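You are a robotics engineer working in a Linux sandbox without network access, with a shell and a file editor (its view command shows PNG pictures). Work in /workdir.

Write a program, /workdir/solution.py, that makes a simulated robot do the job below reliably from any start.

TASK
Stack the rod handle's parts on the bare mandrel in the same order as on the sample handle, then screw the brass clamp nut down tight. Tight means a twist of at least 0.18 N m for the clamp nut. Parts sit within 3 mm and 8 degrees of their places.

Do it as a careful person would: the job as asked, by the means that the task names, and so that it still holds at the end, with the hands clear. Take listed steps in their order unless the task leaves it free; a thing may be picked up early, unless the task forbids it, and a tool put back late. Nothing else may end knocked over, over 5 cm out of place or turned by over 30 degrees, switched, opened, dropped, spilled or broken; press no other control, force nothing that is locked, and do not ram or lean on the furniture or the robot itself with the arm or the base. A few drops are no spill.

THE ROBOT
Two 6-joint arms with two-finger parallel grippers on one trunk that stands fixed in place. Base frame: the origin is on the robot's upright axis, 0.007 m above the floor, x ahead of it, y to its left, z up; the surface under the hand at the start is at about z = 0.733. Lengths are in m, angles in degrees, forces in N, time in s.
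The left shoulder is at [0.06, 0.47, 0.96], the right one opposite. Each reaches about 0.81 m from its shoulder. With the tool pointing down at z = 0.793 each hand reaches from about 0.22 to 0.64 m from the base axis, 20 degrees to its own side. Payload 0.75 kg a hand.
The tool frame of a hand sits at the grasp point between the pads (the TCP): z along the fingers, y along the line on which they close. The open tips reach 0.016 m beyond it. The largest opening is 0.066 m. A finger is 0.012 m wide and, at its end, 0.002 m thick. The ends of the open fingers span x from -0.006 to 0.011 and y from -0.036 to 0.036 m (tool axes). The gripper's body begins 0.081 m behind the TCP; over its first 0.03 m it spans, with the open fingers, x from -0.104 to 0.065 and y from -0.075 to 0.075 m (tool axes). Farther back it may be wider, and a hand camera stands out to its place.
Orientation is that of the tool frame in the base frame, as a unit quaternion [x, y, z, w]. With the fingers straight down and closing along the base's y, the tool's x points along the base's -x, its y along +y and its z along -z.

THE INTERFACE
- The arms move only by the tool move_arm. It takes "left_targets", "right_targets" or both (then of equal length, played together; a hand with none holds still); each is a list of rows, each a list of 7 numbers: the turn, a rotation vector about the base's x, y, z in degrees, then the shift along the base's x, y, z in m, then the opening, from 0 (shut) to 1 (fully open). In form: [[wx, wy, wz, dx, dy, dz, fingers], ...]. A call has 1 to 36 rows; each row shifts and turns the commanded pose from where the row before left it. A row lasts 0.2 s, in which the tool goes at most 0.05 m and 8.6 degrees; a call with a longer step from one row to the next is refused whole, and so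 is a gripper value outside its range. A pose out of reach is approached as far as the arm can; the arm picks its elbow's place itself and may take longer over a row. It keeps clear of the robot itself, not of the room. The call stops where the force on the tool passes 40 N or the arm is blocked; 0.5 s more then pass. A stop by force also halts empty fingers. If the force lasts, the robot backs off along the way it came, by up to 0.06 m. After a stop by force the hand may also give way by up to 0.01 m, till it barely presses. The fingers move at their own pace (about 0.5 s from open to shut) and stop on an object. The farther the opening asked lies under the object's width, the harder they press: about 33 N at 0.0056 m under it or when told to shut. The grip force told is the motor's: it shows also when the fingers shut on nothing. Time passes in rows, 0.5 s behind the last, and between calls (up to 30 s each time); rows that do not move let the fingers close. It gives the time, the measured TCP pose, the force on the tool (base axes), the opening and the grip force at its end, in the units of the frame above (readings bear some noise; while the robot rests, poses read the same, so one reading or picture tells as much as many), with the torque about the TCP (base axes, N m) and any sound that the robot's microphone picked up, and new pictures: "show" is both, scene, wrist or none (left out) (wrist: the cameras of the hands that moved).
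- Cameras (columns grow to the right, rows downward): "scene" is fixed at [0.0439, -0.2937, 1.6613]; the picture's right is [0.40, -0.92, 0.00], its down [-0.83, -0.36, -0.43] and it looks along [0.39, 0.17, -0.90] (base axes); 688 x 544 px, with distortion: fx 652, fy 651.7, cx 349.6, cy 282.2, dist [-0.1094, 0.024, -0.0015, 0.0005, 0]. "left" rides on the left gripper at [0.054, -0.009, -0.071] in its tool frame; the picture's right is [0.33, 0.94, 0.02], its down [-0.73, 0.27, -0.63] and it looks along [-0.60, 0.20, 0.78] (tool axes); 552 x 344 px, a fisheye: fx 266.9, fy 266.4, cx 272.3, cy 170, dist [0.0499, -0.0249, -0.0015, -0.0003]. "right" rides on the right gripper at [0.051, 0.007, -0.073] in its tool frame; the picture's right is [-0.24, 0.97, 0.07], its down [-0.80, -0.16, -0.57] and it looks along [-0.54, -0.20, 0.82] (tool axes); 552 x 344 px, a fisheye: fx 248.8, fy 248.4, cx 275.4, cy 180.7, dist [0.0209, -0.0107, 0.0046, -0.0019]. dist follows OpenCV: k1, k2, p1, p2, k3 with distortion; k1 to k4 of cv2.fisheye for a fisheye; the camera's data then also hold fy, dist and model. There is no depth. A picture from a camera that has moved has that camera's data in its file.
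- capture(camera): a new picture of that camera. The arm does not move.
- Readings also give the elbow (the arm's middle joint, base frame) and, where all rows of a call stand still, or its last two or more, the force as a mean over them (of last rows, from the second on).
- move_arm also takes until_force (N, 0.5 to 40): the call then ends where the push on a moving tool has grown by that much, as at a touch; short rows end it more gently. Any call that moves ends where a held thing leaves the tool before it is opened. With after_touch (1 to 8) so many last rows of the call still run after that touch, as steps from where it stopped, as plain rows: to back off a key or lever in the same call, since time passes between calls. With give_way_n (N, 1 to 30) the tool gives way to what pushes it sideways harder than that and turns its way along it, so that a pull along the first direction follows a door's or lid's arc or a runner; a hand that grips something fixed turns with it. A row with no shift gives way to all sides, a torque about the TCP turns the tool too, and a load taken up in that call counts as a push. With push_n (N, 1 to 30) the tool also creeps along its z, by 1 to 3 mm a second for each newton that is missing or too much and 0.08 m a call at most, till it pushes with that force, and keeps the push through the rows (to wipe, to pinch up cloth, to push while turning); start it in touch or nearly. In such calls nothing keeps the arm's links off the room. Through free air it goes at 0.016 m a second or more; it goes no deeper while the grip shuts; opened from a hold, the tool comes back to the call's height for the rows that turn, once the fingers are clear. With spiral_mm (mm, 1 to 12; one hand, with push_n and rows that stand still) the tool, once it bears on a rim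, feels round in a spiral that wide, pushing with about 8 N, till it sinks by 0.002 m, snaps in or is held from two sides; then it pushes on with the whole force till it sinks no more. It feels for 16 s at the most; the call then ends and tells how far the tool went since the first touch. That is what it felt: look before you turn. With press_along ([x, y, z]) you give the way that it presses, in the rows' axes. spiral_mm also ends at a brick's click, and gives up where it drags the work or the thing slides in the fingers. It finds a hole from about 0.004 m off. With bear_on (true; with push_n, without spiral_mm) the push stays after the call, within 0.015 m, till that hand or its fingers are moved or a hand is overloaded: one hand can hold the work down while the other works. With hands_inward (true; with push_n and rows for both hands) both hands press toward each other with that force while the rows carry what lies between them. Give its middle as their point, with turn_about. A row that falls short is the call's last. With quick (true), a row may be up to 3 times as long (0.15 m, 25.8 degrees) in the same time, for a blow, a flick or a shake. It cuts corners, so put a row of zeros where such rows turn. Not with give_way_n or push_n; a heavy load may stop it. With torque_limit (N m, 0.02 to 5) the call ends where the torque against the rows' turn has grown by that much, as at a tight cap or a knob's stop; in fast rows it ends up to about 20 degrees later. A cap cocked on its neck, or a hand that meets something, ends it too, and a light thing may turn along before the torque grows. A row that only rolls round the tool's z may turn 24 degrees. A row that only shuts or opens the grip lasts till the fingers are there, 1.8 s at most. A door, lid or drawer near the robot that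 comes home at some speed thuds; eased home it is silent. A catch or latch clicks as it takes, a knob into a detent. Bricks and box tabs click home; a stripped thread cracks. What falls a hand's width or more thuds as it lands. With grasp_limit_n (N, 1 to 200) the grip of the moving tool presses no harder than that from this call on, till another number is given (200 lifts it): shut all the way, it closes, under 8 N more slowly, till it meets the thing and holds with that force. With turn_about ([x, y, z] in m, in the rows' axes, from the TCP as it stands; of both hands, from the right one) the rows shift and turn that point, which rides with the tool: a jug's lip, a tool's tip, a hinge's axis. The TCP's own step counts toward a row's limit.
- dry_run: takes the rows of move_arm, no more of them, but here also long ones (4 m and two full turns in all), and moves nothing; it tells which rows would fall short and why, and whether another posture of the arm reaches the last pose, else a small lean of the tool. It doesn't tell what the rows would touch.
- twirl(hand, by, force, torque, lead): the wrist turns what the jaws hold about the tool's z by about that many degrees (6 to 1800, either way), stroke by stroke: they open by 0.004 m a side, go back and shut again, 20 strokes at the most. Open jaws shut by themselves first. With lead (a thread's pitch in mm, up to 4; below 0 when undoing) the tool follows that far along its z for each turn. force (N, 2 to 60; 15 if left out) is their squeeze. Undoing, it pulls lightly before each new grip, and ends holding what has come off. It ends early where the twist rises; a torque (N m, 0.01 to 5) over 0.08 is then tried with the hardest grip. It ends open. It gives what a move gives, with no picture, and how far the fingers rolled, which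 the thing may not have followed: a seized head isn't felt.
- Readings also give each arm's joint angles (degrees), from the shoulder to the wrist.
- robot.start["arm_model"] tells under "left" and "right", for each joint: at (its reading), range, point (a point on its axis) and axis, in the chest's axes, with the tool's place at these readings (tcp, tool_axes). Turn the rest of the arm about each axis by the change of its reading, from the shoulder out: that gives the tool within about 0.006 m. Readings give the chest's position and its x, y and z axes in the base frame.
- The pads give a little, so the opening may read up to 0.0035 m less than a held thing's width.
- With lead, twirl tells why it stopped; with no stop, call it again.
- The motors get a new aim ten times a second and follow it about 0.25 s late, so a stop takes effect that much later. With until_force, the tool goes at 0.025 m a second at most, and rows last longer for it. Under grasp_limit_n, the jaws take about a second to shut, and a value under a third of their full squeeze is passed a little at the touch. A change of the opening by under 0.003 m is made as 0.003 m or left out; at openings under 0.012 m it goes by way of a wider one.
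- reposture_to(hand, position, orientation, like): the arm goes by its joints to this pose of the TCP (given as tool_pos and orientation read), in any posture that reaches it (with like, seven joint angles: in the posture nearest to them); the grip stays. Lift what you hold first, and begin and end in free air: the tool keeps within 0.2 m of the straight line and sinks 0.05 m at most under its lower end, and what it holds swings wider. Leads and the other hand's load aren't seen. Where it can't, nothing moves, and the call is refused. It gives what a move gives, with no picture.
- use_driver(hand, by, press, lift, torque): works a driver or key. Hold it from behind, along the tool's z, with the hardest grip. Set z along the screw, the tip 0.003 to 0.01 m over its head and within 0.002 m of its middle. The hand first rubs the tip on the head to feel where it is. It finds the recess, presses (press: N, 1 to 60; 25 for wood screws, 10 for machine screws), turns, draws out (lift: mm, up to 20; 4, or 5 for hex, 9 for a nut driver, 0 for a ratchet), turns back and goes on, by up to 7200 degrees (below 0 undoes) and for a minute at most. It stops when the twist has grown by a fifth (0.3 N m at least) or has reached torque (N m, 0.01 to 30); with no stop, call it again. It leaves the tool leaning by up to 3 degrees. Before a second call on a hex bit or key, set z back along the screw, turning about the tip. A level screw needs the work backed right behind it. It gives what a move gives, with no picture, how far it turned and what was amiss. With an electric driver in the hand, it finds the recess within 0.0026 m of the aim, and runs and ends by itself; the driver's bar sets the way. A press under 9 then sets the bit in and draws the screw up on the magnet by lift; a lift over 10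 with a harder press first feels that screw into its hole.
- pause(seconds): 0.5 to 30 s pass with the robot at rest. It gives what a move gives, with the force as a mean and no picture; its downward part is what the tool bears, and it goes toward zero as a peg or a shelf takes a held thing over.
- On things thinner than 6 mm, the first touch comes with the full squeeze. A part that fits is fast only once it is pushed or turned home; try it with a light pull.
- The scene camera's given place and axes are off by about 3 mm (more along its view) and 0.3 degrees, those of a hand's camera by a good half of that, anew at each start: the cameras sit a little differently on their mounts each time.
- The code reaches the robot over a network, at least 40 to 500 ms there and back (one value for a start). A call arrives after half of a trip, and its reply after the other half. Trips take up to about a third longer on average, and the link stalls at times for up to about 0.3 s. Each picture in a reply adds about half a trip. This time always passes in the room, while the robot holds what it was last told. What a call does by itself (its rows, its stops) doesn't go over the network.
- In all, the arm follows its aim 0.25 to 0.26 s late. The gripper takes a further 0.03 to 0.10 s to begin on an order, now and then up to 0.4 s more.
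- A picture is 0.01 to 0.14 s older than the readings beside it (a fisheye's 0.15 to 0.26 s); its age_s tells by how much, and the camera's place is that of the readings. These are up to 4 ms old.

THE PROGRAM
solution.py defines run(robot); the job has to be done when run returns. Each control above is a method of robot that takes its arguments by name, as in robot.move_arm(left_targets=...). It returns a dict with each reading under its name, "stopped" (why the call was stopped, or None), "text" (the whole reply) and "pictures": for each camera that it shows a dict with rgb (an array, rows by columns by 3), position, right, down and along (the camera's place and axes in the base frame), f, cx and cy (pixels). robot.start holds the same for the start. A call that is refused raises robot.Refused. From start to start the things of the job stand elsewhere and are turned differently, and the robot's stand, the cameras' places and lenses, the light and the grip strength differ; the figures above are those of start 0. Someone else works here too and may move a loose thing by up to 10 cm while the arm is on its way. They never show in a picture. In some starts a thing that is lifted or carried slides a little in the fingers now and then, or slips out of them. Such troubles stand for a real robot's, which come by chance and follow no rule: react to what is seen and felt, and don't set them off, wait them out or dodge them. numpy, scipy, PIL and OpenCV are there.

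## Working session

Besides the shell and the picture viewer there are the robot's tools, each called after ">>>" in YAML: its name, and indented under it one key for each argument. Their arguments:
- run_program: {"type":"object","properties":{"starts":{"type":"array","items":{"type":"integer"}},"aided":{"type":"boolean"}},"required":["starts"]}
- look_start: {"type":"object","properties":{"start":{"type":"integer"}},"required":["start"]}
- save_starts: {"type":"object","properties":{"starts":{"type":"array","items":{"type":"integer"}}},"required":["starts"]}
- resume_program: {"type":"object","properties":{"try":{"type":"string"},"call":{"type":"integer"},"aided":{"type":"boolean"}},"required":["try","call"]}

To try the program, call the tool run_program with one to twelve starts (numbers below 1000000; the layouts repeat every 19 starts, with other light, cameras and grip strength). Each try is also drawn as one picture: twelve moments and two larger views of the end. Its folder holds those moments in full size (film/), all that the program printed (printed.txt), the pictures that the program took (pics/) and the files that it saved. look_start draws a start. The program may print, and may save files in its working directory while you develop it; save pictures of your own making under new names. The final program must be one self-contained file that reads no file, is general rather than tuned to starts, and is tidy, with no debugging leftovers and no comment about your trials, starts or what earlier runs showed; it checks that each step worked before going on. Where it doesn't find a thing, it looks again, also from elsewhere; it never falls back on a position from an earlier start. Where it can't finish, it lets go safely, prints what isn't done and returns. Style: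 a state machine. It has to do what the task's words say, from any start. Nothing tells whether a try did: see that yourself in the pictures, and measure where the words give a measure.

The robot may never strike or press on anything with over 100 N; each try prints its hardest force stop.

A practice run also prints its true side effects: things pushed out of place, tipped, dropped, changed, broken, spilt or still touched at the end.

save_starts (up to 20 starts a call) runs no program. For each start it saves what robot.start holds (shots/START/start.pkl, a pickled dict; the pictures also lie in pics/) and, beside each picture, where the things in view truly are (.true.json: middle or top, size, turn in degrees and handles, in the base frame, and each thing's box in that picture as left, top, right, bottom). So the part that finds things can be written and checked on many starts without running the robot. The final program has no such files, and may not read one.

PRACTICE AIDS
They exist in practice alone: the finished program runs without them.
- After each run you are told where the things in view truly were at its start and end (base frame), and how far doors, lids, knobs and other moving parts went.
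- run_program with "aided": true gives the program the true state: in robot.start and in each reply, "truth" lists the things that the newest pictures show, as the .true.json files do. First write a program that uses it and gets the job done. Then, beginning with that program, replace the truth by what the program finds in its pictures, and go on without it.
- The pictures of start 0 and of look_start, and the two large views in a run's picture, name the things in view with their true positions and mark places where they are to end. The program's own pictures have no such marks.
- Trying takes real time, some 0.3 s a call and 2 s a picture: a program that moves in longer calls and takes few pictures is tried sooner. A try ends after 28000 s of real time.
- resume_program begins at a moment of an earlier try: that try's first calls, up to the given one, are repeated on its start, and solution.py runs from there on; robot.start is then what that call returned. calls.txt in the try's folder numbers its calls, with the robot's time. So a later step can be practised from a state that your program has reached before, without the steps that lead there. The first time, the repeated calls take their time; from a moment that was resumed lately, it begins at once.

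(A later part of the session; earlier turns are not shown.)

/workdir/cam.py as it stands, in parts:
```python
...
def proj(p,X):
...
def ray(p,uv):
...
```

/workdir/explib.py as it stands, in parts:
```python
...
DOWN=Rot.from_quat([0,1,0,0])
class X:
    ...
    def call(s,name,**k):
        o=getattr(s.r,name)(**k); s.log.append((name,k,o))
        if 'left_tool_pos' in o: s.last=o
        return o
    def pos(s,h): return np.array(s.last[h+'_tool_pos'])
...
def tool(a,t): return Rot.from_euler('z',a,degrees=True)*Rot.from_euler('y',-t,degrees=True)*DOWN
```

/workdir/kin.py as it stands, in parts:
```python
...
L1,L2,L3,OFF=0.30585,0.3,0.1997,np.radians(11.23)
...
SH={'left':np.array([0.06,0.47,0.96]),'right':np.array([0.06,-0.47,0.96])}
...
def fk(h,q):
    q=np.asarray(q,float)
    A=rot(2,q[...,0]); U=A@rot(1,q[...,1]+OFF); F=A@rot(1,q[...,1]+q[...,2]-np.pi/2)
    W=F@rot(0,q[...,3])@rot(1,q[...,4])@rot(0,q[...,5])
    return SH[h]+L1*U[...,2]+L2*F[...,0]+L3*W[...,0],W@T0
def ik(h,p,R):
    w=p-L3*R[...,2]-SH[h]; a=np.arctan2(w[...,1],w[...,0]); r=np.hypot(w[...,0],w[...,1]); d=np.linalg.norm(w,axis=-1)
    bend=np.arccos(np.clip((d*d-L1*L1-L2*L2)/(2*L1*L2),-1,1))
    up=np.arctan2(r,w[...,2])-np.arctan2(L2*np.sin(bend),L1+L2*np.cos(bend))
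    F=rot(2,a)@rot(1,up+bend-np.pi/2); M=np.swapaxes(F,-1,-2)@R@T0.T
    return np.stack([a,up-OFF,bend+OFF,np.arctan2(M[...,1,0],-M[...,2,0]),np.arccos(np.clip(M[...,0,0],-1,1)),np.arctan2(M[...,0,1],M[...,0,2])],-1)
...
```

```bash
cd /workdir && python - <<'EOF'
import pickle,numpy as np
from kin import *
np.set_printoptions(precision=2,suppress=True,linewidth=200)
d=pickle.load(open('runs/011_start8/id.pkl','rb'))
h='right'
for i,(t,p,R,o) in enumerate(d[:103]):
    if t in('r2',) and i>12: continue
    Rm=Rot.from_quat(o[h+'_orientation']); qc=np.degrees(ik(h,p,R)); qm=np.degrees(ik(h,np.array(o[h+'_tool_pos']),Rm.as_matrix()))
    q=np.array(o[h+'_joint angles'])[[0,1,3,4,5,6]]; e=np.array(o[h+'_elbow'])-SH[h]
    print(t,qc,q,(qm-q)[3:],np.degrees([np.arctan2(e[1],e[0]),np.arctan2(np.hypot(*e[:2]),e[2])-OFF]))
EOF
```

```text
start [60.33 15.48 68.99 -0.04 96.29 60.32] [60.3 15.5 69.   0.  96.3 60.3] [-0.04 -0.01  0.02] [60.28 15.44]
go [15.   12.43 85.32  0.   82.25 -0.  ] [14.6 11.8 85.5  1.1 83.5 -0.3] [ 0.03 -0.12 -0.01] [14.41 11.85]
pre [15.   12.43 85.32  0.   82.25 -4.  ] [14.6 12.  85.2  1.1 83.5 -4.4] [ 0.01 -0.06  0.08] [14.43 12.03]
r2 [15.   12.43 85.32  0.   82.25 -4.1 ] [14.6 12.  85.2  1.1 83.5 -4.4] [ 0.01 -0.06  0.08] [14.43 12.03]
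r2 [15.   12.43 85.32  0.   82.25 -4.2 ] [14.6 12.  85.2  1.1 83.5 -4.9] [ 0.   -0.05  0.11] [14.43 12.03]
r2 [15.   12.43 85.32  0.   82.25 -4.3 ] [14.6 12.  85.2  1.1 83.5 -4.9] [ 0.   -0.05  0.1 ] [14.43 12.03]
r2 [15.   12.43 85.32  0.   82.25 -4.4 ] [14.6 12.  85.2  1.1 83.5 -4.9] [ 0.   -0.05  0.1 ] [14.43 12.03]
r2 [15.   12.43 85.32  0.   82.25 -4.5 ] [14.6 12.  85.2  1.1 83.5 -4.9] [ 0.   -0.05  0.1 ] [14.43 12.03]
r2 [15.   12.43 85.32  0.   82.25 -4.6 ] [14.6 12.  85.2  1.1 83.5 -4.9] [ 0.   -0.05  0.1 ] [14.43 12.03]
r2 [15.   12.43 85.32  0.   82.25 -4.7 ] [14.6 12.  85.2  1.1 83.5 -5.4] [ 0.   -0.04  0.02] [14.43 12.03]
r2 [15.   12.43 85.32  0.   82.25 -4.8 ] [14.6 12.  85.2  1.1 83.5 -5.4] [ 0.   -0.04  0.02] [14.43 12.03]
r2 [15.   12.43 85.32  0.   82.25 -4.9 ] [14.6 12.  85.2  1.1 83.5 -5.4] [ 0.   -0.04  0.02] [14.43 12.03]
r2 [15.   12.43 85.32  0.   82.25 -5.  ] [14.6 12.  85.2  1.1 83.5 -5.4] [ 0.   -0.04  0.02] [14.43 12.03]
back [15.   12.43 85.32  0.   82.25 -0.  ] [14.6 12.  85.2  1.  83.5 -1.1] [-0.   -0.2   0.04] [14.43 12.03]
pre [13.15 11.79 86.31  3.94 81.01 -2.44] [12.8 12.  85.9  4.8 81.9 -2.9] [-0.06 -0.1   0.08] [12.92 12.1 ]
r0 [13.1  11.78 86.34  4.04 80.98 -2.5 ] [12.8 12.  85.9  4.9 81.8 -2.9] [-0.05 -0.08  0.05] [12.92 12.1 ]
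r0 [13.06 11.76 86.36  4.14 80.95 -2.56] [12.8 12.  85.9  4.9 81.8 -2.9] [-0.05 -0.08  0.05] [12.92 12.1 ]
r0 [13.01 11.75 86.39  4.24 80.92 -2.63] [12.7 12.  85.9  5.1 81.8 -3.1] [ 0.1  -0.09 -0.1 ] [12.42 12.06]
r0 [12.96 11.73 86.41  4.34 80.89 -2.69] [12.7 12.  85.9  5.1 81.8 -3.1] [ 0.1  -0.09 -0.1 ] [12.42 12.06]
r0 [12.92 11.72 86.44  4.44 80.86 -2.75] [12.6 12.  85.9  5.3 81.8 -3.3] [ 0.02 -0.1   0.03] [12.42 12.06]
r0 [12.87 11.7  86.46  4.54 80.84 -2.82] [12.6 12.  85.9  5.3 81.8 -3.3] [ 0.02 -0.1   0.03] [12.42 12.06]
r0 [12.82 11.69 86.49  4.64 80.81 -2.88] [12.5 12.  85.9  5.5 81.8 -3.4] [-0.06 -0.08 -0.04] [12.42 12.06]
r0 [12.78 11.68 86.51  4.74 80.78 -2.94] [12.5 12.  85.9  5.5 81.8 -3.5] [-0.06 -0.08  0.05] [12.42 12.06]
r0 [12.73 11.66 86.54  4.84 80.75 -3.01] [12.5 12.  85.9  5.5 81.8 -3.5] [-0.06 -0.08  0.05] [12.42 12.06]
r0 [12.68 11.65 86.56  4.94 80.72 -3.07] [12.4 12.  85.9  5.7 81.8 -3.6] [-0.03 -0.09  0.1 ] [12.42 12.06]
r0 [12.64 11.64 86.59  5.04 80.69 -3.13] [12.4 12.  85.9  5.7 81.8 -3.6] [-0.03 -0.09  0.1 ] [12.42 12.06]
r0 [12.59 11.62 86.61  5.14 80.67 -3.2 ] [12.3 12.  85.9  5.9 81.8 -3.8] [-0.   -0.12  0.15] [12.42 12.06]
r0 [12.54 11.61 86.64  5.24 80.64 -3.26] [12.3 12.  85.9  5.9 81.8 -3.8] [-0.   -0.12  0.15] [12.42 12.06]
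r0 [12.5  11.59 86.66  5.34 80.61 -3.32] [12.2 12.  85.9  6.1 81.8 -3.9] [-0.08  0.05  0.05] [11.98 11.98]
r0 [12.45 11.58 86.69  5.44 80.58 -3.39] [12.1 12.  86.   6.3 81.8 -4. ] [-0.05 -0.04  0.06] [11.98 11.98]
r0 [12.4  11.57 86.71  5.54 80.56 -3.45] [12.1 12.  86.   6.3 81.8 -4. ] [-0.05 -0.05  0.06] [11.98 11.98]
back [15.   12.43 85.32  0.   82.25 -0.  ] [14.3 12.  85.7  1.3 82.7 -1. ] [ 0.02 -0.1   0.04] [14.43 12.04]
pre [14.52 15.07 81.62  1.   87.18 -0.56] [14.  14.3 82.1  2.  87.5 -1.3] [ 0.04 -0.11 -0.06] [14.04 14.31]
r1 [14.51 15.14 81.53  1.03 87.3  -0.57] [14.  14.4 81.9  2.1 87.6 -1.3] [ 0.06 -0.06 -0.12] [14.04 14.31]
r1 [14.5  15.2  81.44  1.05 87.42 -0.58] [14.  14.4 81.9  2.1 87.6 -1.3] [ 0.06 -0.06 -0.12] [14.04 14.31]
r1 [14.49 15.27 81.35  1.08 87.55 -0.6 ] [14.  14.4 81.9  2.1 87.6 -1.3] [ 0.06 -0.06 -0.12] [14.04 14.31]
r1 [14.48 15.34 81.25  1.1  87.67 -0.61] [14.  14.9 81.3  2.1 88.5 -1.3] [ 0.02 -0.22  0.02] [13.77 14.89]
r1 [14.47 15.41 81.16  1.12 87.79 -0.62] [14.  14.9 81.3  2.1 88.5 -1.3] [ 0.03 -0.08  0.02] [13.77 14.89]
r1 [14.45 15.47 81.07  1.15 87.91 -0.63] [14.  14.9 81.3  2.1 88.5 -1.3] [ 0.03 -0.08  0.02] [13.77 14.89]
r1 [14.44 15.54 80.97  1.17 88.04 -0.64] [14.  14.9 81.3  2.1 88.5 -1.3] [ 0.02 -0.22  0.02] [13.77 14.89]
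r1 [14.43 15.61 80.88  1.2  88.16 -0.66] [14.  14.9 81.3  2.1 88.5 -1.3] [ 0.02 -0.22  0.02] [13.77 14.89]
r1 [14.42 15.68 80.79  1.22 88.28 -0.67] [14.  14.9 81.3  2.1 88.5 -1.3] [ 0.02 -0.22  0.02] [13.77 14.89]
r1 [14.41 15.74 80.69  1.24 88.41 -0.68] [13.9 15.2 80.9  2.3 89.  -1.5] [ 0.1  -0.1   0.11] [14.05 15.15]
r1 [14.4  15.81 80.6   1.27 88.53 -0.69] [13.9 15.2 80.9  2.4 89.  -1.5] [-0.   -0.1   0.11] [14.05 15.15]
r1 [14.39 15.88 80.51  1.29 88.65 -0.7 ] [13.9 15.2 80.9  2.4 89.  -1.5] [-0.   -0.1   0.11] [14.05 15.15]
r1 [14.38 15.95 80.42  1.31 88.77 -0.71] [13.9 15.2 80.9  2.4 89.  -1.5] [-0.   -0.1   0.11] [14.05 15.15]
r1 [14.36 16.01 80.32  1.34 88.9  -0.72] [13.9 15.2 80.9  2.4 89.  -1.5] [-0.   -0.1   0.11] [14.05 15.15]
r1 [14.35 16.08 80.23  1.36 89.02 -0.73] [13.9 15.2 80.9  2.4 89.  -1.5] [-0.   -0.1   0.11] [14.05 15.15]
r1 [14.34 16.15 80.14  1.39 89.14 -0.74] [13.9 15.7 80.3  2.4 89.9 -1.5] [-0.05 -0.13  0.03] [13.84 15.55]
back [15.   12.43 85.32  0.   82.25 -0.  ] [14.3 14.1 84.4  1.2 83.5 -1.1] [-0.03  0.01  0.12] [14.13 14.17]
pre [18.88 14.13 82.89  0.   82.98  3.88] [18.2 14.  83.5  1.1 83.3  2.9] [-0.02  0.01  0.01] [18.32 14.03]
p1 [18.9  14.14 82.87  0.   82.98  3.9 ] [18.2 14.  83.4  1.1 83.3  2.9] [-0.04 -0.09  0.05] [18.32 14.03]
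p1 [18.93 14.16 82.86  0.   82.99  3.93] [18.3 14.  83.2  1.1 83.4  3. ] [ 0.05 -0.07 -0.02] [18.32 14.03]
p1 [18.95 14.17 82.84  0.   82.99  3.95] [18.3 14.  83.1  1.1 83.5  3. ] [-0.06 -0.15  0.09] [18.32 14.03]
p1 [18.98 14.18 82.82  0.   83.    3.98] [18.4 14.  83.   1.1 83.5  3. ] [ 0.05 -0.01  0.02] [18.32 14.03]
p1 [19.   14.19 82.8   0.   83.01  4.  ] [18.4 14.  83.   1.1 83.5  3. ] [ 0.05 -0.01  0.02] [18.32 14.03]
p1 [19.03 14.21 82.78  0.   83.01  4.03] [18.4 14.  83.   1.1 83.5  3.1] [ 0.05 -0.01 -0.04] [18.32 14.03]
p1 [19.05 14.22 82.76  0.   83.02  4.05] [18.4 14.  83.   1.1 83.5  3.1] [ 0.05 -0.01 -0.04] [18.32 14.03]
p1 [19.08 14.23 82.75  0.   83.02  4.08] [18.4 14.  83.   1.1 83.5  3.1] [ 0.05 -0.01 -0.04] [18.32 14.03]
p1 [19.1  14.24 82.73  0.   83.03  4.1 ] [18.5 14.  83.   1.1 83.5  3.2] [-0.06  0.03  0.17] [18.45 13.84]
p1 [19.13 14.26 82.71  0.   83.03  4.13] [18.5 14.  83.   1.1 83.5  3.2] [-0.06  0.03  0.17] [18.45 13.84]
p1 [19.15 14.27 82.69  0.   83.04  4.15] [18.5 14.  83.   1.1 83.5  3.2] [-0.06  0.03  0.17] [18.45 13.84]
p1 [19.18 14.28 82.67  0.   83.05  4.18] [18.5 14.  83.   1.1 83.5  3.2] [-0.06  0.03  0.17] [18.45 13.84]
p1 [19.2  14.3  82.65  0.   83.05  4.2 ] [18.5 14.  83.   1.1 83.5  3.2] [-0.06  0.03  0.17] [18.45 13.84]
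p1 [19.23 14.31 82.63  0.   83.06  4.23] [18.7 14.  83.   1.1 83.5  3.3] [-0.06  0.04  0.2 ] [18.91 13.9 ]
pre [19.23 15.29 87.02  0.   77.69  4.23] [18.7 14.4 86.6  1.1 78.6  3.4] [0.02 0.02 0.07] [18.63 14.3 ]
p2 [19.23 15.3  87.05  0.   77.65  4.23] [18.7 14.4 86.7  1.1 78.5  3.4] [ 0.03 -0.01  0.06] [18.63 14.3 ]
p2 [19.23 15.31 87.08  0.   77.62  4.23] [18.7 14.4 86.8  1.1 78.4  3.4] [0.03 0.02 0.06] [18.48 14.47]
p2 [19.23 15.31 87.1   0.   77.58  4.23] [18.7 14.4 86.8  1.1 78.4  3.4] [ 0.03 -0.    0.06] [18.48 14.47]
p2 [19.23 15.32 87.13  0.   77.55  4.23] [18.7 14.4 86.8  1.1 78.4  3.4] [ 0.03 -0.    0.06] [18.48 14.47]
p2 [19.23 15.33 87.16  0.   77.51  4.23] [18.7 14.4 86.8  1.1 78.4  3.4] [ 0.03 -0.    0.06] [18.48 14.47]
p2 [19.23 15.34 87.19  0.   77.48  4.23] [18.7 14.4 86.8  1.1 78.4  3.4] [ 0.03 -0.    0.06] [18.48 14.47]
p2 [19.23 15.35 87.21  0.   77.44  4.23] [18.7 14.6 86.8  1.1 78.4  3.4] [ 0.05 -0.04  0.04] [18.86 14.59]
p2 [19.23 15.36 87.24  0.   77.41  4.23] [18.7 14.6 86.8  1.1 78.4  3.4] [ 0.05 -0.04  0.04] [18.86 14.59]
p2 [19.23 15.36 87.27  0.   77.37  4.23] [18.7 14.6 86.9  1.1 78.3  3.4] [ 0.05 -0.01  0.04] [18.86 14.59]
p2 [19.23 15.37 87.29  0.   77.34  4.23] [18.7 14.6 86.9  1.1 78.2  3.4] [0.05 0.04 0.05] [18.86 14.59]
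p2 [19.23 15.38 87.32  0.   77.3   4.23] [18.7 14.6 86.9  1.1 78.2  3.4] [0.05 0.04 0.05] [18.86 14.59]
p2 [19.23 15.39 87.35  0.   77.27  4.23] [18.7 14.6 86.9  1.1 78.2  3.4] [0.05 0.04 0.05] [18.86 14.59]
p2 [19.23 15.4  87.37  0.   77.23  4.23] [18.7 14.6 87.   1.1 78.2  3.4] [ 0.05 -0.02  0.05] [18.86 14.59]
p2 [19.23 15.41 87.4   0.   77.19  4.23] [18.7 14.6 87.   1.1 78.2  3.4] [ 0.05 -0.02  0.05] [18.86 14.59]
pre [17.99 20.9  79.11  0.   80.    2.99] [17.8 20.  79.9  1.1 80.3  2.3] [ 0.09 -0.2   0.06] [17.59 20.03]
p0 [17.99 20.94 79.05  0.   80.02  2.99] [17.7 20.1 79.7  1.1 80.3  2.3] [ 0.09 -0.13  0.06] [17.88 20.27]
p0 [17.98 20.97 78.99  0.   80.04  2.98] [17.6 20.2 79.6  1.1 80.3  2.2] [-0.01 -0.02  0.08] [17.46 20.17]
p0 [17.97 21.01 78.93  0.   80.06  2.97] [17.6 20.2 79.6  1.1 80.3  2.2] [-0.01 -0.02  0.08] [17.46 20.17]
p0 [17.96 21.05 78.87  0.   80.08  2.96] [17.6 20.4 79.4  1.1 80.4  2.2] [ 0.09 -0.12  0.03] [17.77 20.47]
p0 [17.95 21.09 78.81  0.   80.1   2.95] [17.6 20.4 79.3  1.1 80.4  2.2] [-0.01  0.06  0.09] [17.77 20.47]
p0 [17.95 21.13 78.75  0.   80.12  2.95] [17.6 20.4 79.3  1.1 80.4  2.2] [ 0.09 -0.12  0.03] [17.77 20.47]
p0 [17.94 21.16 78.69  0.   80.14  2.94] [17.6 20.4 79.3  1.1 80.4  2.2] [ 0.09 -0.12  0.03] [17.77 20.47]
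p0 [17.93 21.2  78.63  0.   80.16  2.93] [17.6 20.6 79.2  1.1 80.4  2.2] [-0.01  0.    0.06] [17.55 20.67]
p0 [17.92 21.24 78.58  0.   80.19  2.92] [17.6 20.6 79.2  1.1 80.4  2.2] [-0.01 -0.    0.06] [17.55 20.67]
p0 [17.92 21.28 78.52  0.   80.21  2.92] [17.6 20.6 79.2  1.1 80.4  2.2] [-0.01 -0.    0.06] [17.55 20.67]
p0 [17.91 21.32 78.46  0.   80.23  2.91] [17.6 20.6 79.2  1.1 80.4  2.2] [-0.01 -0.    0.06] [17.55 20.67]
p0 [17.9  21.35 78.4   0.   80.25  2.9 ] [17.6 20.7 78.9  1.1 80.5  2.2] [-0.01 -0.07  0.04] [17.65 20.72]
p0 [17.89 21.39 78.34  0.   80.27  2.89] [17.6 20.7 78.9  1.1 80.5  2.2] [-0.01 -0.07  0.04] [17.65 20.72]
p0 [17.89 21.43 78.28  0.   80.29  2.89] [17.6 20.7 78.9  1.1 80.5  2.2] [-0.01 -0.07  0.04] [17.65 20.72]
go [ 11.15   2.99  99.62   9.13  62.7  -31.99] [ 10.7   4.7  98.4  10.2  64.8 -32.8] [-0.   -0.09 -0.06] [10.77  4.82]
pre [ 10.61   3.38  99.13  10.35  63.55 -36.87] [  9.8   4.7  98.5  11.8  65.1 -38.1] [ 0.1  -0.11 -0.02] [9.59 4.73]
```

```bash
cd /workdir && cat explib.py kin.py > solution.py && cat >> solution.py <<'EOF'
def run(robot):
    x=X(robot); out=[]; h='right'
    C=[x.pos(h),DOWN.as_matrix()]
    def to(tag,poses):
        rows=[]
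        for p,R in poses:
            d=p-C[0]; w=Rot.from_matrix(R@C[1].T).as_rotvec(degrees=True)
            n=int(max(1,np.ceil(np.linalg.norm(d)/0.03),np.ceil(np.linalg.norm(w)/7)))
            rows+=[[*map(float,w/n),*map(float,d/n),1.0]]*n
            C[0],C[1]=p,R
        o=x.call('move_arm',**{h+'_targets':rows})
        out.append((tag,p,R,{k:v for k,v in o.items() if k.startswith(h)}))
    p=SH[h]+0.48*np.array([np.cos(np.radians(15)),np.sin(np.radians(15)),0]); p[2]=1.0
    R=tool(15,0).as_matrix(); q=ik(h,p,R); E=np.radians(np.eye(6))
    to('go',[fk(h,q-4*E[1]),fk(h,q)]); q=q-1.2*E[1]; to('mid',[fk(h,q)])
    for j,s in ((0,0.02),(2,0.04),(4,0.05),(3,0.05),(5,0.1)):
        q=q+2*E[j]; to('pre',[fk(h,q),fk(h,q+0.6*E[1]),fk(h,q)])
        for k in range(12):
            q=q+s*E[j]; to('up%d'%j,[fk(h,q),fk(h,q+0.6*E[1]),fk(h,q)])
        for k in range(12):
            q=q-s*(4 if j==2 else 2)*E[j]; to('dn%d'%j,[fk(h,q),fk(h,q+0.6*E[1]),fk(h,q)])
    pickle.dump(out,open('id.pkl','wb'))
EOF
cat > t.py <<'EOF'
import pickle,numpy as np,sys
from kin import *
np.set_printoptions(precision=2,suppress=True,linewidth=200)
d=pickle.load(open(sys.argv[1]+'/id.pkl','rb'))
h='right'; pp=None
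for i,(t,p,R,o) in enumerate(d):
    qc=np.degrees(ik(h,p,R)); pm=np.array(o[h+'_tool_pos'])*1000
    q=np.array(o[h+'_joint angles'])[[0,1,3,4,5,6]]
    j=int(t[-1]) if t[-1].isdigit() else slice(None)
    print(t,np.round(qc[j],2),q,(pm-pp) if pp is not None else qc-q); pp=pm
EOF
```

```text
(no output)
```

>>> run_program:
  starts: [8]
  aided: true

```text
start 8: the program ran to its end; ended at 189 s after 127 calls; force stops 0; side effects: none; picture: runs/012_start8/film.png
truly, at the start (base frame, m): mandrel stand middle [0.395, 0.076, 0.85], turned 86.0 degrees; butt ring middle [0.476, -0.077, 0.744], turned 31.0 degrees; trim ring middle [0.314, 0.173, 0.741], turned -132.0 degrees; long cork grip middle [0.324, -0.087, 0.76], turned 26.0 degrees; burl ring middle [0.394, -0.083, 0.743], turned 105.0 degrees; trim ring middle [0.455, -0.21, 0.741], turned 130.0 degrees; rod reel seat middle [0.455, 0.022, 0.766], turned 110.0 degrees; trim ring middle [0.412, -0.107, 0.741], turned 105.0 degrees; short cork grip middle [0.289, 0.217, 0.75], turned -99.0 degrees; burl ring middle [0.295, -0.055, 0.743], turned -173.0 degrees; winding check middle [0.279, 0.123, 0.742], turned -84.0 degrees; clamp nut middle [0.285, 0.02, 0.745], turned 179.0 degrees; lid middle [0.51, 0.066, 0.948], turned -77.0 degrees; sample rod handle middle [0.449, 0.203, 0.852], turned -104.0 degrees; water bottle middle [0.51, 0.066, 0.844], turned -77.0 degrees; spooler plug middle [0.582, 0.156, 0.8], turned -89.0 degrees
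truly, at the end (base frame, m): mandrel stand middle [0.395, 0.076, 0.85], turned 86.0 degrees; butt ring middle [0.476, -0.077, 0.744], turned 31.0 degrees; trim ring middle [0.314, 0.173, 0.741], turned -132.0 degrees; long cork grip middle [0.324, -0.087, 0.76], turned 26.0 degrees; burl ring middle [0.394, -0.083, 0.743], turned 105.0 degrees; trim ring middle [0.455, -0.21, 0.741], turned 130.0 degrees; rod reel seat middle [0.455, 0.022, 0.766], turned 110.0 degrees; trim ring middle [0.412, -0.107, 0.741], turned 105.0 degrees; short cork grip middle [0.289, 0.217, 0.75], turned -99.0 degrees; burl ring middle [0.295, -0.055, 0.743], turned -173.0 degrees; winding check middle [0.279, 0.123, 0.742], turned -84.0 degrees; clamp nut middle [0.285, 0.02, 0.745], turned 179.0 degrees; lid middle [0.51, 0.066, 0.948], turned -77.0 degrees; sample rod handle middle [0.449, 0.203, 0.852], turned -104.0 degrees; water bottle middle [0.51, 0.066, 0.844], turned -77.0 degrees; motor shaft middle [0.583, -0.569, 0.822], turned to -0.0 degrees (shut 0.0, open 360.0)
truly, parts that move: power switch turns from -12 (shut) to 12 (open) degrees: 12 at the start, 12 to 12 on the way, 12 at the end; speed dial turns from 0 (shut) to 240 (open) degrees: 0 at the start, 0 to 0 on the way, 0 at the end; jog button slides from 0 (shut) to 4 (open) mm: -0 at the start, -0 to -0 on the way, -0 at the end; motor shaft turns from 0 (shut) to 360 (open) degrees: -0 at the start, -0 to -0 on the way, -0 at the end
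```

```bash
cd /workdir && python t.py runs/012_start8
```

```text
go [15.   24.84 66.59 -0.   88.57  0.  ] [14.9 24.4 66.2  0.2 89.7  0. ] [ 0.1   0.44  0.39 -0.2  -1.13  0.  ]
mid [15.   23.64 66.59 -0.   88.57  0.  ] [14.9 24.6 66.2  0.3 89.7 -0.1] [ 0.1  0.2 -1.1]
pre [17.   23.64 66.59 -0.   88.57  0.  ] [16.8 24.6 66.2  0.3 89.7 -0.1] [-4.4 14.9  0.2]
up0 17.02 [16.8 24.6 66.2  0.3 89.7 -0.1] [0. 0. 0.]
up0 17.04 [16.8 24.6 66.2  0.3 89.7 -0.1] [0.2 0.1 0. ]
up0 17.06 [16.8 24.6 66.2  0.3 89.6 -0.1] [ 0.   0.6 -0.1]
up0 17.08 [16.8 24.6 66.2  0.3 89.6 -0.1] [0.1 0.  0. ]
up0 17.1 [16.9 24.6 66.2  0.3 89.6 -0.1] [-0.2  0.4  0. ]
up0 17.12 [16.9 24.6 66.1  0.3 89.7 -0.1] [-0.1  0.4  0.2]
up0 17.14 [17.  24.6 66.   0.3 89.8 -0.1] [0.2 0.  0.9]
up0 17.16 [17.  24.6 65.9  0.4 89.8 -0.1] [0.  0.3 0.4]
up0 17.18 [17.  24.6 65.9  0.3 89.8 -0.1] [-0.1 -0.3  0. ]
up0 17.2 [17.  24.6 66.   0.3 89.8  0. ] [0.1 0.5 0. ]
up0 17.22 [17.  24.6 65.9  0.4 89.8 -0.4] [-0.3  0.5 -0.3]
up0 17.24 [17.  24.6 65.9  0.3 89.8 -0.4] [ 0.  -0.4  0. ]
dn0 17.2 [17.  24.6 65.9  0.4 89.8 -0.4] [-0.1  0.3  0. ]
dn0 17.16 [17.  24.6 65.9  0.3 89.9 -0.4] [ 0.  -0.3  0. ]
dn0 17.12 [17.  24.6 65.9  0.4 89.9 -0.4] [-0.1  0.2  0. ]
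dn0 17.08 [17.  24.6 65.8  0.4 89.9 -0.4] [0.5 0.2 0.7]
dn0 17.04 [17.  24.6 65.8  0.3 89.9 -0.4] [ 0.3 -0.2  0. ]
dn0 17.0 [16.9 24.6 65.8  0.5 89.7 -0.2] [ 0.2 -0.1  0.2]
dn0 16.96 [16.8 24.6 65.8  0.4 90.  -0.3] [-0.7 -1.4 -0.2]
dn0 16.92 [16.8 24.6 65.8  0.4 89.9 -0.3] [ 0.2 -0.1  0. ]
dn0 16.88 [16.8 24.6 65.8  0.3 89.8 -0.3] [1.1 0.  0.2]
dn0 16.84 [16.8 24.6 65.7  0.4 89.8 -0.3] [ 0.  -0.3  0. ]
dn0 16.8 [16.7 24.6 65.8  0.3 89.8 -0.3] [ 0.2 -0.2  0. ]
dn0 16.76 [16.7 24.6 65.7  0.4 89.8 -0.3] [-0.1  0.   0. ]
pre [16.76 23.64 68.59 -0.   88.57  0.  ] [16.7 24.6 67.2  0.3 90.  -0.4] [-5.8 -2.5 -7.4]
up2 68.63 [16.7 24.6 67.4  0.3 89.9 -0.4] [-0.2 -0.1 -0.7]
up2 68.67 [16.7 24.6 67.7  0.3 89.8 -0.4] [-1.  -0.1 -1.7]
up2 68.71 [16.7 24.6 67.7  0.3 89.8 -0.4] [0. 0. 0.]
up2 68.75 [16.7 24.6 67.7  0.3 89.8 -0.4] [ 0.   0.  -0.1]
up2 68.79 [16.7 24.6 67.7  0.2 90.  -0.4] [-0.4 -0.5  0. ]
up2 68.83 [16.7 24.6 67.7  0.2 89.9 -0.4] [0.2 0.1 0. ]
up2 68.87 [16.7 24.6 67.8  0.3 89.9 -0.3] [-0.1  0.4 -0.1]
up2 68.91 [16.7 24.6 67.8  0.2 89.9 -0.4] [ 0.  -0.4 -0.3]
up2 68.95 [16.7 24.6 67.8  0.4 89.8 -0.3] [ 0.   0.4 -0.1]
up2 68.99 [16.7 24.6 67.8  0.3 89.9 -0.4] [-0.2 -0.4  0. ]
up2 69.03 [16.7 24.6 67.8  0.2 90.  -0.3] [-0.3  0.  -0.1]
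up2 69.07 [16.7 24.6 67.8  0.2 90.  -0.3] [0.  0.2 0.1]
dn2 68.91 [16.7 24.6 67.8  0.3 90.  -0.3] [-0.1  0.2 -0.1]
dn2 68.75 [16.7 24.6 67.8  0.5 90.  -0.3] [-0.2  0.5  0.1]
dn2 68.59 [16.7 24.6 67.7  0.4 90.  -0.3] [ 0.4 -0.2  0.7]
dn2 68.43 [16.7 24.6 67.5  0.4 89.9 -0.3] [1.  0.4 0.9]
dn2 68.27 [16.7 24.6 67.4  0.4 90.  -0.3] [0.5 0.  0.6]
dn2 68.11 [16.7 24.6 67.2  0.5 89.9 -0.3] [0.5 0.4 1.1]
dn2 67.95 [16.7 24.6 67.2  0.4 89.9 -0.3] [ 0.3 -0.2  0.2]
dn2 67.79 [16.7 24.6 66.6  0.5 90.2 -0.3] [1.3 0.5 2.8]
dn2 67.63 [16.7 24.6 66.5  0.4 89.9 -0.3] [1.1 0.6 0.6]
dn2 67.47 [16.7 24.6 66.3  0.5 90.  -0.3] [0.1 0.  0.9]
dn2 67.31 [16.7 24.6 66.   0.5 90.3 -0.3] [ 0.4 -0.1  1.6]
dn2 67.15 [16.7 24.6 66.   0.5 89.8 -0.3] [1.6 0.5 0.1]
pre [16.76 23.64 67.15 -0.   90.57 -0.  ] [16.7 24.6 66.   0.3 91.8 -0.3] [-6.5 -2.3  0.2]
up4 90.62 [16.7 24.6 66.   0.3 92.2 -0.3] [-1.2 -0.6  0.1]
up4 90.67 [16.7 24.6 66.   0.4 92.  -0.3] [ 0.7  0.7 -0.3]
up4 90.72 [16.7 24.6 66.   0.3 92.2 -0.3] [-0.6 -0.8  0.1]
up4 90.77 [16.7 24.6 65.9  0.3 92.3 -0.3] [-0.3  0.1  0.3]
up4 90.82 [16.7 24.6 65.9  0.4 92.3 -0.3] [0.  0.1 0. ]
up4 90.87 [16.7 24.6 65.9  0.4 92.4 -0.3] [-0.3  0.1  0.3]
up4 90.92 [16.6 24.6 65.9  0.5 92.4 -0.3] [-0.2 -0.1  0. ]
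up4 90.97 [16.6 24.6 65.9  0.4 92.4 -0.3] [ 0.4 -0.2  0. ]
up4 91.02 [16.6 24.6 65.9  0.3 92.4 -0.3] [-0.1 -0.5 -0.2]
up4 91.07 [16.6 24.6 65.9  0.4 92.5 -0.3] [-0.7  0.3 -0.1]
up4 91.12 [16.7 24.6 65.9  0.3 92.6 -0.2] [-0.2 -0.1  0.1]
up4 91.17 [16.7 24.6 65.9  0.4 92.7 -0.2] [-0.3  0.1  0. ]
dn4 91.07 [16.6 24.6 65.9  0.6 92.7 -0.3] [-0.1  0.5  0.2]
dn4 90.97 [16.6 24.6 66.2  0.5 92.1 -0.3] [ 1.   0.2 -1.7]
dn4 90.87 [16.6 24.6 66.2  0.4 92.3 -0.2] [-0.7 -0.7 -0.2]
dn4 90.77 [16.6 24.6 66.2  0.5 92.1 -0.2] [0.9 0.4 0.3]
dn4 90.67 [16.6 24.6 66.2  0.5 92.  -0.2] [0.2 0.2 0. ]
dn4 90.57 [16.6 24.6 66.2  0.5 91.8 -0.2] [ 0.7  0.  -0.2]
dn4 90.47 [16.6 24.6 66.2  0.5 91.7 -0.2] [0.2 0.3 0. ]
dn4 90.37 [16.6 24.6 66.2  0.5 91.8 -0.2] [-0.1 -0.2  0.1]
dn4 90.27 [16.6 24.6 66.2  0.5 91.5 -0.3] [ 1.   0.2 -0.2]
dn4 90.17 [16.6 24.6 66.2  0.5 91.5 -0.3] [-0.2 -0.1  0. ]
dn4 90.07 [16.6 24.6 66.2  0.5 91.4 -0.3] [0.4 0.2 0.1]
dn4 89.97 [16.6 24.6 66.2  0.6 91.3 -0.3] [0.4 0.3 0. ]
pre [16.76 23.64 67.15  2.   89.97 -0.  ] [16.6 24.6 66.2  2.2 91.3 -0.2] [-1.7  5.3  0.3]
up3 2.05 [16.6 24.6 66.2  2.5 91.3 -0.2] [-0.4  1.2  0. ]
up3 2.1 [16.6 24.6 66.3  2.5 91.1 -0.2] [ 0.2  0.1 -0.8]
up3 2.15 [16.6 24.6 66.3  2.5 91.2 -0.1] [-0.3  0.   0.1]
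up3 2.2 [16.6 24.6 66.4  2.5 91.2 -0.1] [-0.2  0.1 -0.2]
up3 2.25 [16.6 24.6 66.4  2.7 91.3 -0.1] [-0.4  0.4  0.1]
up3 2.3 [16.6 24.6 66.4  2.7 91.3 -0.1] [0. 0. 0.]
up3 2.35 [16.6 24.6 66.4  2.7 91.3 -0.1] [0.1 0.  0. ]
up3 2.4 [16.6 24.6 66.4  2.7 91.3 -0.1] [-0.1  0.   0.1]
up3 2.45 [16.6 24.6 66.4  2.7 91.2 -0.1] [ 0.1  0.1 -0.1]
up3 2.5 [16.6 24.6 66.4  2.8 91.3 -0.1] [-0.3  0.4 -0.2]
up3 2.55 [16.6 24.6 66.4  3.  91.1 -0.1] [ 0.2  0.5 -0.3]
up3 2.6 [16.6 24.6 66.4  3.  91.3 -0.1] [-0.5 -0.1  0. ]
dn3 2.5 [16.6 24.6 66.4  3.  91.1 -0.1] [0.5 0.2 0. ]
dn3 2.4 [16.6 24.6 66.5  2.9 91.  -0.1] [ 0.3 -0.2 -0.3]
dn3 2.3 [16.6 24.6 66.5  2.9 91.3 -0.1] [-0.9 -0.3  0.1]
dn3 2.2 [16.7 24.6 66.5  2.7 91.2  0. ] [ 0.4 -0.3  0.3]
dn3 2.1 [16.7 24.6 66.5  2.6 91.1  0. ] [ 0.2 -0.1 -0.1]
dn3 2.0 [16.7 24.6 66.5  2.5 91.1  0. ] [ 0.  -0.3  0. ]
dn3 1.9 [16.7 24.6 66.4  2.5 91.2  0. ] [ 0.3 -0.3  0.1]
dn3 1.8 [16.7 24.6 66.4  2.1 91.1  0.1] [ 0.4 -0.5  0. ]
dn3 1.7 [16.8 24.6 66.4  2.1 91.2  0.1] [-0.3  0.3  0. ]
dn3 1.6 [16.8 24.6 66.4  2.  91.2  0.1] [ 0.1 -0.3  0. ]
dn3 1.5 [16.8 24.6 66.4  1.9 91.2  0.1] [ 0.1 -0.4  0. ]
dn3 1.4 [16.8 24.6 66.5  1.8 91.   0.1] [ 0.9 -0.3 -0.4]
pre [16.76 23.64 67.15  1.4  89.97  2.  ] [16.8 24.6 66.4  1.9 91.1  2. ] [-0.2  0.1  0. ]
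up5 2.1 [16.8 24.6 66.5  1.8 91.   1.9] [ 0.  -0.2 -0.1]
up5 2.2 [16.8 24.6 66.4  1.8 91.2  1.9] [-0.8 -0.1  0. ]
up5 2.3 [16.8 24.6 66.5  1.8 91.2  2.4] [ 0.2 -0.1  0. ]
up5 2.4 [16.8 24.6 66.5  1.9 91.   2.4] [ 0.1  0.3 -0.3]
up5 2.5 [16.8 24.6 66.5  1.8 91.1  2.4] [ 0.  -0.4  0. ]
up5 2.6 [16.8 24.6 66.5  1.9 91.3  2.4] [-0.7  0.2  0. ]
up5 2.7 [16.8 24.6 66.5  1.9 90.9  2.7] [1.1 0.4 0. ]
up5 2.8 [16.8 24.6 66.6  1.8 91.   2.7] [-0.2 -0.4 -0.1]
up5 2.9 [16.7 24.6 66.6  1.9 91.   2.7] [-0.1  0.   0.1]
up5 3.0 [16.7 24.6 66.6  1.9 91.   2.7] [0. 0. 0.]
up5 3.1 [16.7 24.6 66.6  1.9 91.   3. ] [0.1 0.1 0. ]
up5 3.2 [16.7 24.6 66.6  1.8 91.2  3.1] [-0.5 -0.7 -0.1]
dn5 3.0 [16.7 24.6 66.5  1.8 91.1  3.1] [0.2 0.2 0. ]
dn5 2.8 [16.7 24.6 66.5  1.9 91.1  2.7] [-0.2  0.1  0. ]
dn5 2.6 [16.7 24.6 66.5  1.9 91.1  2.7] [0. 0. 0.]
dn5 2.4 [16.7 24.6 66.5  1.8 91.3  2.3] [-0.2 -0.4  0.4]
dn5 2.2 [16.7 24.6 66.5  1.9 91.2  2.3] [0.4 0.4 0. ]
dn5 2.0 [16.7 24.6 66.5  1.8 91.2  1.9] [-0.1 -0.4  0. ]
dn5 1.8 [16.7 24.6 66.5  1.8 91.2  1.9] [0.  0.3 0. ]
dn5 1.6 [16.7 24.6 66.5  1.9 91.1  1.5] [0.1 0.3 0. ]
dn5 1.4 [16.7 24.6 66.5  1.8 91.1  1.5] [ 0.2 -0.3  0. ]
dn5 1.2 [16.7 24.6 66.5  1.9 91.2  1.1] [-0.2  0.3  0.1]
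dn5 1.0 [16.7 24.6 66.4  1.8 91.1  1.1] [ 0.2 -0.3  0. ]
dn5 0.8 [16.7 24.6 66.4  1.9 91.1  0.6] [-0.1  0.2  0. ]
```

```bash
mkdir -p /workdir/src && cd /workdir && cat > src/10_geometry.py <<'EOF'
# ---------------------------------------------------------------- geometry

UP = np.array([0.0, 0.0, 1.0])
DOWN = np.diag([-1.0, 1.0, -1.0])


def unit(v):
    return v / np.linalg.norm(v, axis=-1, keepdims=True)


def rot(axis, angle):
    """Rotation matrices about one of the coordinate axes."""
    angle = np.asarray(angle, float)
    m = np.zeros(angle.shape + (3, 3))
    i, j = (axis + 1) % 3, (axis + 2) % 3
    m[..., axis, axis] = 1
    m[..., i, i] = m[..., j, j] = np.cos(angle)
    m[..., j, i] = np.sin(angle)
    m[..., i, j] = -np.sin(angle)
    return m


def turn(rotvec):
    return Rotation.from_rotvec(rotvec).as_matrix()


def rotvec(matrix):
    return Rotation.from_matrix(matrix).as_rotvec()


def attitude(heading, tilt):
    """Tool axes with the fingers leaning from straight down towards `heading` (degrees)."""
    return rot(2, np.radians(heading)) @ rot(1, -np.radians(tilt)) @ DOWN


def at_height(xy, z):
    xy = np.asarray(xy, float)[..., :2]
    return np.concatenate([xy, np.broadcast_to(z, xy.shape[:-1])[..., None]], -1)


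def apart(a, b):
    """Horizontal distance."""
    return np.linalg.norm(np.asarray(a)[..., :2] - np.asarray(b)[..., :2], axis=-1)


# ---------------------------------------------------------------- arms

SHOULDER = {"left": np.array([0.06, 0.47, 0.96]), "right": np.array([0.06, -0.47, 0.96])}
UPPER_ARM, FOREARM, HAND, ELBOW_SET = 0.30585, 0.3, 0.1997, np.radians(11.23)
TOOL_IN_WRIST = np.array([[0, 0, 1.0], [0, 1, 0], [-1, 0, 0]])
JOINT_PLAY = np.radians([0.22, 2.3, 0.8, 0.25, 0.4, 0.4])  # command travel that friction swallows
FINGERTIP = 0.016
WIDEST = 0.066


def forward(side, q):
    """Tool position and axes for joint angles."""
    swing = rot(2, q[..., 0])
    upper = swing @ rot(1, q[..., 1] + ELBOW_SET)
    fore = swing @ rot(1, q[..., 1] + q[..., 2] - np.pi / 2)
    hand = fore @ rot(0, q[..., 3]) @ rot(1, q[..., 4]) @ rot(0, q[..., 5])
    tcp = SHOULDER[side] + UPPER_ARM * upper[..., 2] + FOREARM * fore[..., 0] + HAND * hand[..., 0]
    return tcp, hand @ TOOL_IN_WRIST


def inverse(side, pos, axes):
    """Elbow-up joint angles for tool poses."""
    wrist = pos - HAND * axes[..., 2] - SHOULDER[side]
    swing = np.arctan2(wrist[..., 1], wrist[..., 0])
    cos_bend = ((wrist**2).sum(-1) - UPPER_ARM**2 - FOREARM**2) / (2 * UPPER_ARM * FOREARM)
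    bend = np.arccos(np.clip(cos_bend, -1, 1))
    lean = np.arctan2(np.hypot(wrist[..., 0], wrist[..., 1]), wrist[..., 2])
    lean = lean - np.arctan2(FOREARM * np.sin(bend), UPPER_ARM + FOREARM * np.cos(bend))
    fore = rot(2, swing) @ rot(1, lean + bend - np.pi / 2)
    m = np.swapaxes(fore, -1, -2) @ axes @ TOOL_IN_WRIST.T
    return np.stack([swing, lean - ELBOW_SET, bend + ELBOW_SET,
                     np.arctan2(m[..., 1, 0], -m[..., 2, 0]),
                     np.arccos(np.clip(m[..., 0, 0], -1, 1)),
                     np.arctan2(m[..., 0, 1], m[..., 0, 2])], -1)


class Arm:
    """One arm: follows its commanded pose and allows for the friction in its joints."""

    def __init__(self, robot, side):
        self.robot, self.side = robot, side
        self.read(robot.start)
        self.aim, self.aim_axes = self.pos.copy(), DOWN.copy()
        self.opening = WIDEST
        self.slack = np.zeros(6)

    def read(self, reply):
        side = self.side
        self.reply = reply
        self.pos = np.array(reply[f"{side}_tool_pos"])
        self.axes = Rotation.from_quat(reply[f"{side}_orientation"]).as_matrix()
        self.width = reply[f"{side}_grip_width"]
        mirror = np.array([-1, 1, 1, -1, 1, -1]) if side == "left" else 1
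        self.q = np.radians(np.delete(reply[f"{side}_joint angles"], 2)) * mirror

    def trace(self, poses):
        """The commanded poses, one for each row, that lead through `poses`."""
        pos, axes, out = self.aim, self.aim_axes, []
        for goal, goal_axes, step in poses:
            spin = rotvec(goal_axes @ axes.T)
            n = int(max(1, np.ceil(np.linalg.norm(goal - pos) / step),
                        np.ceil(np.degrees(np.linalg.norm(spin)) / 8)))
            out += [(pos + (goal - pos) * k / n, turn(spin * k / n) @ axes) for k in range(1, n + 1)]
            pos, axes = goal, goal_axes
        return out

    def foresee(self, rows):
        """Where the tool will come to rest after these rows, and the slack left in each joint."""
        aims = inverse(self.side, np.array([self.aim] + [r[0] for r in rows]),
                       np.array([self.aim_axes] + [r[1] for r in rows]))
        slack = self.slack
        for change in np.diff(aims, axis=0):
            slack = np.clip(slack + change, -JOINT_PLAY / 2, JOINT_PLAY / 2)
        q = self.q + aims[-1] - aims[0] - (slack - self.slack)
        return self.pos + forward(self.side, q)[0] - forward(self.side, self.q)[0], slack

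    def play(self, rows, look=False, **options):
        """Send rows to the robot. Returns why it stopped, or None."""
        self.slack = self.foresee(rows)[1]
        rows = rows + [rows[-1]] * look
        while rows:
            batch, rows = rows[:36], rows[36:]
            targets = []
            for pos, axes in batch:
                step = [*np.degrees(rotvec(axes @ self.aim_axes.T)), *(pos - self.aim)]
                targets.append([float(v) for v in step] + [self.opening / WIDEST])
                self.aim, self.aim_axes = pos, axes
            shown = {"show": "wrist"} if look and not rows else {}
            self.read(self.robot.move_arm(**{f"{self.side}_targets": targets}, **shown, **options))
            if self.reply["stopped"]:
                self.aim, self.aim_axes, self.slack = self.pos.copy(), self.axes.copy(), np.zeros(6)
                return self.reply["stopped"]
        return None

    def go(self, goal, axes=None, via=(), step=0.03, **options):
        """Move so that the reading, not merely the command, ends at `goal`."""
        axes = self.aim_axes if axes is None else axes
        aim = self.aim + goal - self.pos
        for _ in range(8):
            rows = self.trace([*via, (aim, axes, step)])
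            aim = aim + 0.8 * (goal - self.foresee(rows)[0])
        return self.play(rows, **options)

    def stay(self, rows=1, **options):
        return self.play([(self.aim, self.aim_axes)] * rows, **options)

    def grip(self, opening, **options):
        self.opening = float(opening)
        return self.stay(**options)
EOF
cat > dev.py <<'EOF'
import pickle, time
np.set_printoptions(precision=2,suppress=True,linewidth=200)
class Rec:
    def __init__(s,robot):
        s.r=robot; s.start=robot.start; s.Refused=robot.Refused; s.log=[('start',{},robot.start)]; s.last=robot.start
    def __getattr__(s,name):
        def f(**k):
            o=getattr(s.r,name)(**k); s.log.append((name,k,o)); s.last=o; return o
        return f
    def save(s): pickle.dump(s.log,open('log.pkl','wb'))
def thing(o,name,k=0):
    t=o['truth']; t=t['things'] if isinstance(t,dict) else t
    return [x for x in t if x['name']==name][k]
def st(o,n='butt ring'):
    t=thing(o,n); m=thing(o,'mandrel stand')
    return f"   part {t['centre']} yaw {t['yaw']} tilt {t['tilt']} {t['foot_top_z']} stand {m['centre']} {m['yaw']} {m['tilt']}"
def extra(o): return [l for l in o['text'].split('\n') if not l.startswith(('left','right_','right joints','chest','time_s'))]
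EOF
cat > head.py <<'EOF'
import cv2
import numpy as np
from scipy.spatial.transform import Rotation
EOF
cat head.py src/10_geometry.py dev.py cam.py > solution.py && cat >> solution.py <<'EOF'
def nut_xy(a,p,z):
    R=a.axes; P=a.pos
    hsv=cv2.cvtColor(p['rgb'],cv2.COLOR_RGB2HSV)
    m=((hsv[...,1]>150)&(hsv[...,0]>8)&(hsv[...,0]<30)&(hsv[...,2]>60)).astype(np.uint8)
    u=proj(p,P); yy,xx=np.mgrid[:m.shape[0],:m.shape[1]]; m[np.hypot(xx-u[0],yy-u[1])>70]=0
    n,l,s,c=cv2.connectedComponentsWithStats(m); k=1+np.argmax(s[1:,4]); m=(l==k).astype(np.uint8)
    hull=cv2.convexHull(cv2.findNonZero(m)); M=cv2.moments(hull); uv=np.array([M['m10'],M['m01']])/M['m00']
    d=R.T@ray(p,uv); o=R.T@(np.array(p['position'])-P)
    X=o+d*(z-o[2])/d[2]; print('nut in tool',X*1000,uv,M['m00'],'at',P*1000); return X
def run(robot):
    r=Rec(robot); N='clamp nut'; h='left'; a=Arm(r,h); a.opening=0; a.aim_axes=attitude(-49.8,0)
    def go(p,**k):
        s=a.go(p,**k); print('err',(a.pos-p)*1000,s)
    try:
        go(a.pos-0.004*UP); z=a.pos[2]+0.001
        a.grip(0.04); a.stay(look=True)
        for k in range(6):
            c=nut_xy(a,a.reply['pictures'][h],0.008+a.pos[2]-z); c[2]=0
            if np.linalg.norm(c)<0.0005 and abs(a.pos[2]-z)<0.001: break
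            go(at_height(a.pos+a.axes@c,z),look=True)
        R0=a.aim_axes
        for t in (90,0,-90,0):
            a.play(a.trace([(a.aim,R0@rot(2,np.radians(t)),1)]),look=True); nut_xy(a,a.reply['pictures'][h],0.008+a.pos[2]-z)
        for k in range(7):
            o=r.twirl(hand=h,by=720,force=15,torque=0.25,lead=1.25); a.read(o); print(extra(o),o['time_s'],o['left_joint angles'],o['left_grip_width'])
            o=r.capture(camera='left'); print(st(o,N)); nut_xy(a,o['pictures'][h],0.008)
    finally: r.save()
EOF
```

```text
(no output)
```

>>> resume_program:
  try: "007_start8"
  call: 24
  aided: true

```text
start 8: the program crashed; ended at 162 s after 17 calls; force stops 0; side effects: rh stand is still touched; rh nut is still touched; picture: runs/013_start8/film.png
truly, at the start (base frame, m): mandrel stand middle [0.395, 0.076, 0.85], turned 86.0 degrees; butt ring middle [0.476, -0.077, 0.744], turned 31.0 degrees; trim ring middle [0.314, 0.173, 0.741], turned -132.0 degrees; long cork grip middle [0.324, -0.087, 0.76], turned 26.0 degrees; burl ring middle [0.394, -0.083, 0.743], turned 105.0 degrees; trim ring middle [0.455, -0.21, 0.741], turned 130.0 degrees; rod reel seat middle [0.455, 0.022, 0.766], turned 110.0 degrees; trim ring middle [0.412, -0.107, 0.741], turned 105.0 degrees; short cork grip middle [0.289, 0.217, 0.75], turned -99.0 degrees; burl ring middle [0.295, -0.055, 0.743], turned -173.0 degrees; winding check middle [0.279, 0.123, 0.742], turned -84.0 degrees; clamp nut middle [0.285, 0.02, 0.745], turned 179.0 degrees; lid middle [0.51, 0.066, 0.948], turned -77.0 degrees; sample rod handle middle [0.449, 0.203, 0.852], turned -104.0 degrees; water bottle middle [0.51, 0.066, 0.844], turned -77.0 degrees;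 spooler plug middle [0.582, 0.156, 0.8], turned -89.0 degrees
truly, at the end (base frame, m): mandrel stand middle [0.397, 0.076, 0.851], turned 82.0 degrees; butt ring middle [0.476, -0.077, 0.744], turned 31.0 degrees; trim ring middle [0.314, 0.173, 0.741], turned -132.0 degrees; long cork grip middle [0.324, -0.087, 0.76], turned 26.0 degrees; burl ring middle [0.394, -0.083, 0.743], turned 105.0 degrees; trim ring middle [0.455, -0.21, 0.741], turned 130.0 degrees; rod reel seat middle [0.455, 0.022, 0.766], turned 110.0 degrees; trim ring middle [0.412, -0.107, 0.741], turned 105.0 degrees; short cork grip middle [0.289, 0.217, 0.75], turned -99.0 degrees; burl ring middle [0.295, -0.055, 0.743], turned -173.0 degrees; winding check middle [0.279, 0.123, 0.742], turned -84.0 degrees; clamp nut middle [0.397, 0.074, 0.964], turned -107.0 degrees; lid middle [0.51, 0.066, 0.948], turned -77.0 degrees; water bottle middle [0.51, 0.066, 0.844], turned -77.0 degrees; sample rod handle middle [0.449, 0.203, 0.852], turned -104.0 degrees; spooler plug middle [0.582, 0.156, 0.8], turned -89.0 degrees
n tool [-1.25  1.37 11.5 ] [267.35 139.36] 4217.0 at [394.   69.  978.8]
err [-1.16 -0.93 -0.2 ] None
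nut in tool [0.13 1.81 7.8 ] [268.69 141.65] 4541.5 at [394.7  68.  975.1]
err [ 0.4   0.43 -0.2 ] None
nut in tool [-0.16 -0.49  7.8 ] [264.45 140.04] 4627.5 at [396.4  69.7 975.1]
err [ 0.27  0.44 -0.2 ] None
nut in tool [-0.21 -1.05  7.8 ] [262.89 139.64] 4650.5 at [396.4  69.7 975.1]
err [ 0.67  0.64 -0.  ] None
nut in tool [-0.06 -0.86  8.  ] [263.38 139.17] 4605.5 at [396.4  69.5 975.3]
err [-0.28 -1.1   0.5 ] None
nut in tool [ 0.79 -5.8   8.9 ] [250.05 132.26] 4717.5 at [394.   65.5 976.2]
nut in tool [ 3.12  1.3  -3.6 ] [271.49 153.78] 6133.5 at [395.9  66.5 963.7]
nut in tool [-3.53  3.99  4.  ] [270.95 158.02] 4288.5 at [394.9  66.8 971.3]
nut in tool [ 2.75  4.33 -3.2 ] [279.28 156.09] 5751.0 at [393.7  64.8 964.1]
['fingers rolled: 151.0', 'strokes: 3', 'stopped: the grip shut on nothing'] 133.7 [50.3, 35.8, 0.0, 61.2, -0.7, 83.5, -174.0] 0.0105
   part [0.396, 0.074, 0.964] yaw 43.0 tilt 0 [0.957, 0.971] stand [0.396, 0.075, 0.851] 86.0 0
nut in tool [-32.23  15.6    8.  ] [271.67 211.36] 785.0 at [394.1  71.3 932.2]
['fingers rolled: 160.0', 'strokes: 2', 'stopped: the grip shut on nothing'] 161.1 [50.3, 35.7, 0.0, 62.6, -0.7, 81.8, 26.7] 0.007
   part [0.397, 0.074, 0.964] yaw -107.0 tilt 1 [0.957, 0.971] stand [0.397, 0.076, 0.851] 82.0 1
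Traceback (most recent call last):
  File "solution.py", line 239, in run
    o=r.capture(camera='left'); print(st(o,N)); nut_xy(a,o['pictures'][h],0.008)
                                                ~~~~~~^^^^^^^^^^^^^^^^^^^^^^^^^^
  File "solution.py", line 219, in nut_xy
    n,l,s,c=cv2.connectedComponentsWithStats(m); k=1+np.argmax(s[1:,4]); m=(l==k).astype(np.uint8)
                                                     ~~~~~~~~~^^^^^^^^^
ValueError: attempt to get argmax of an empty sequence
```

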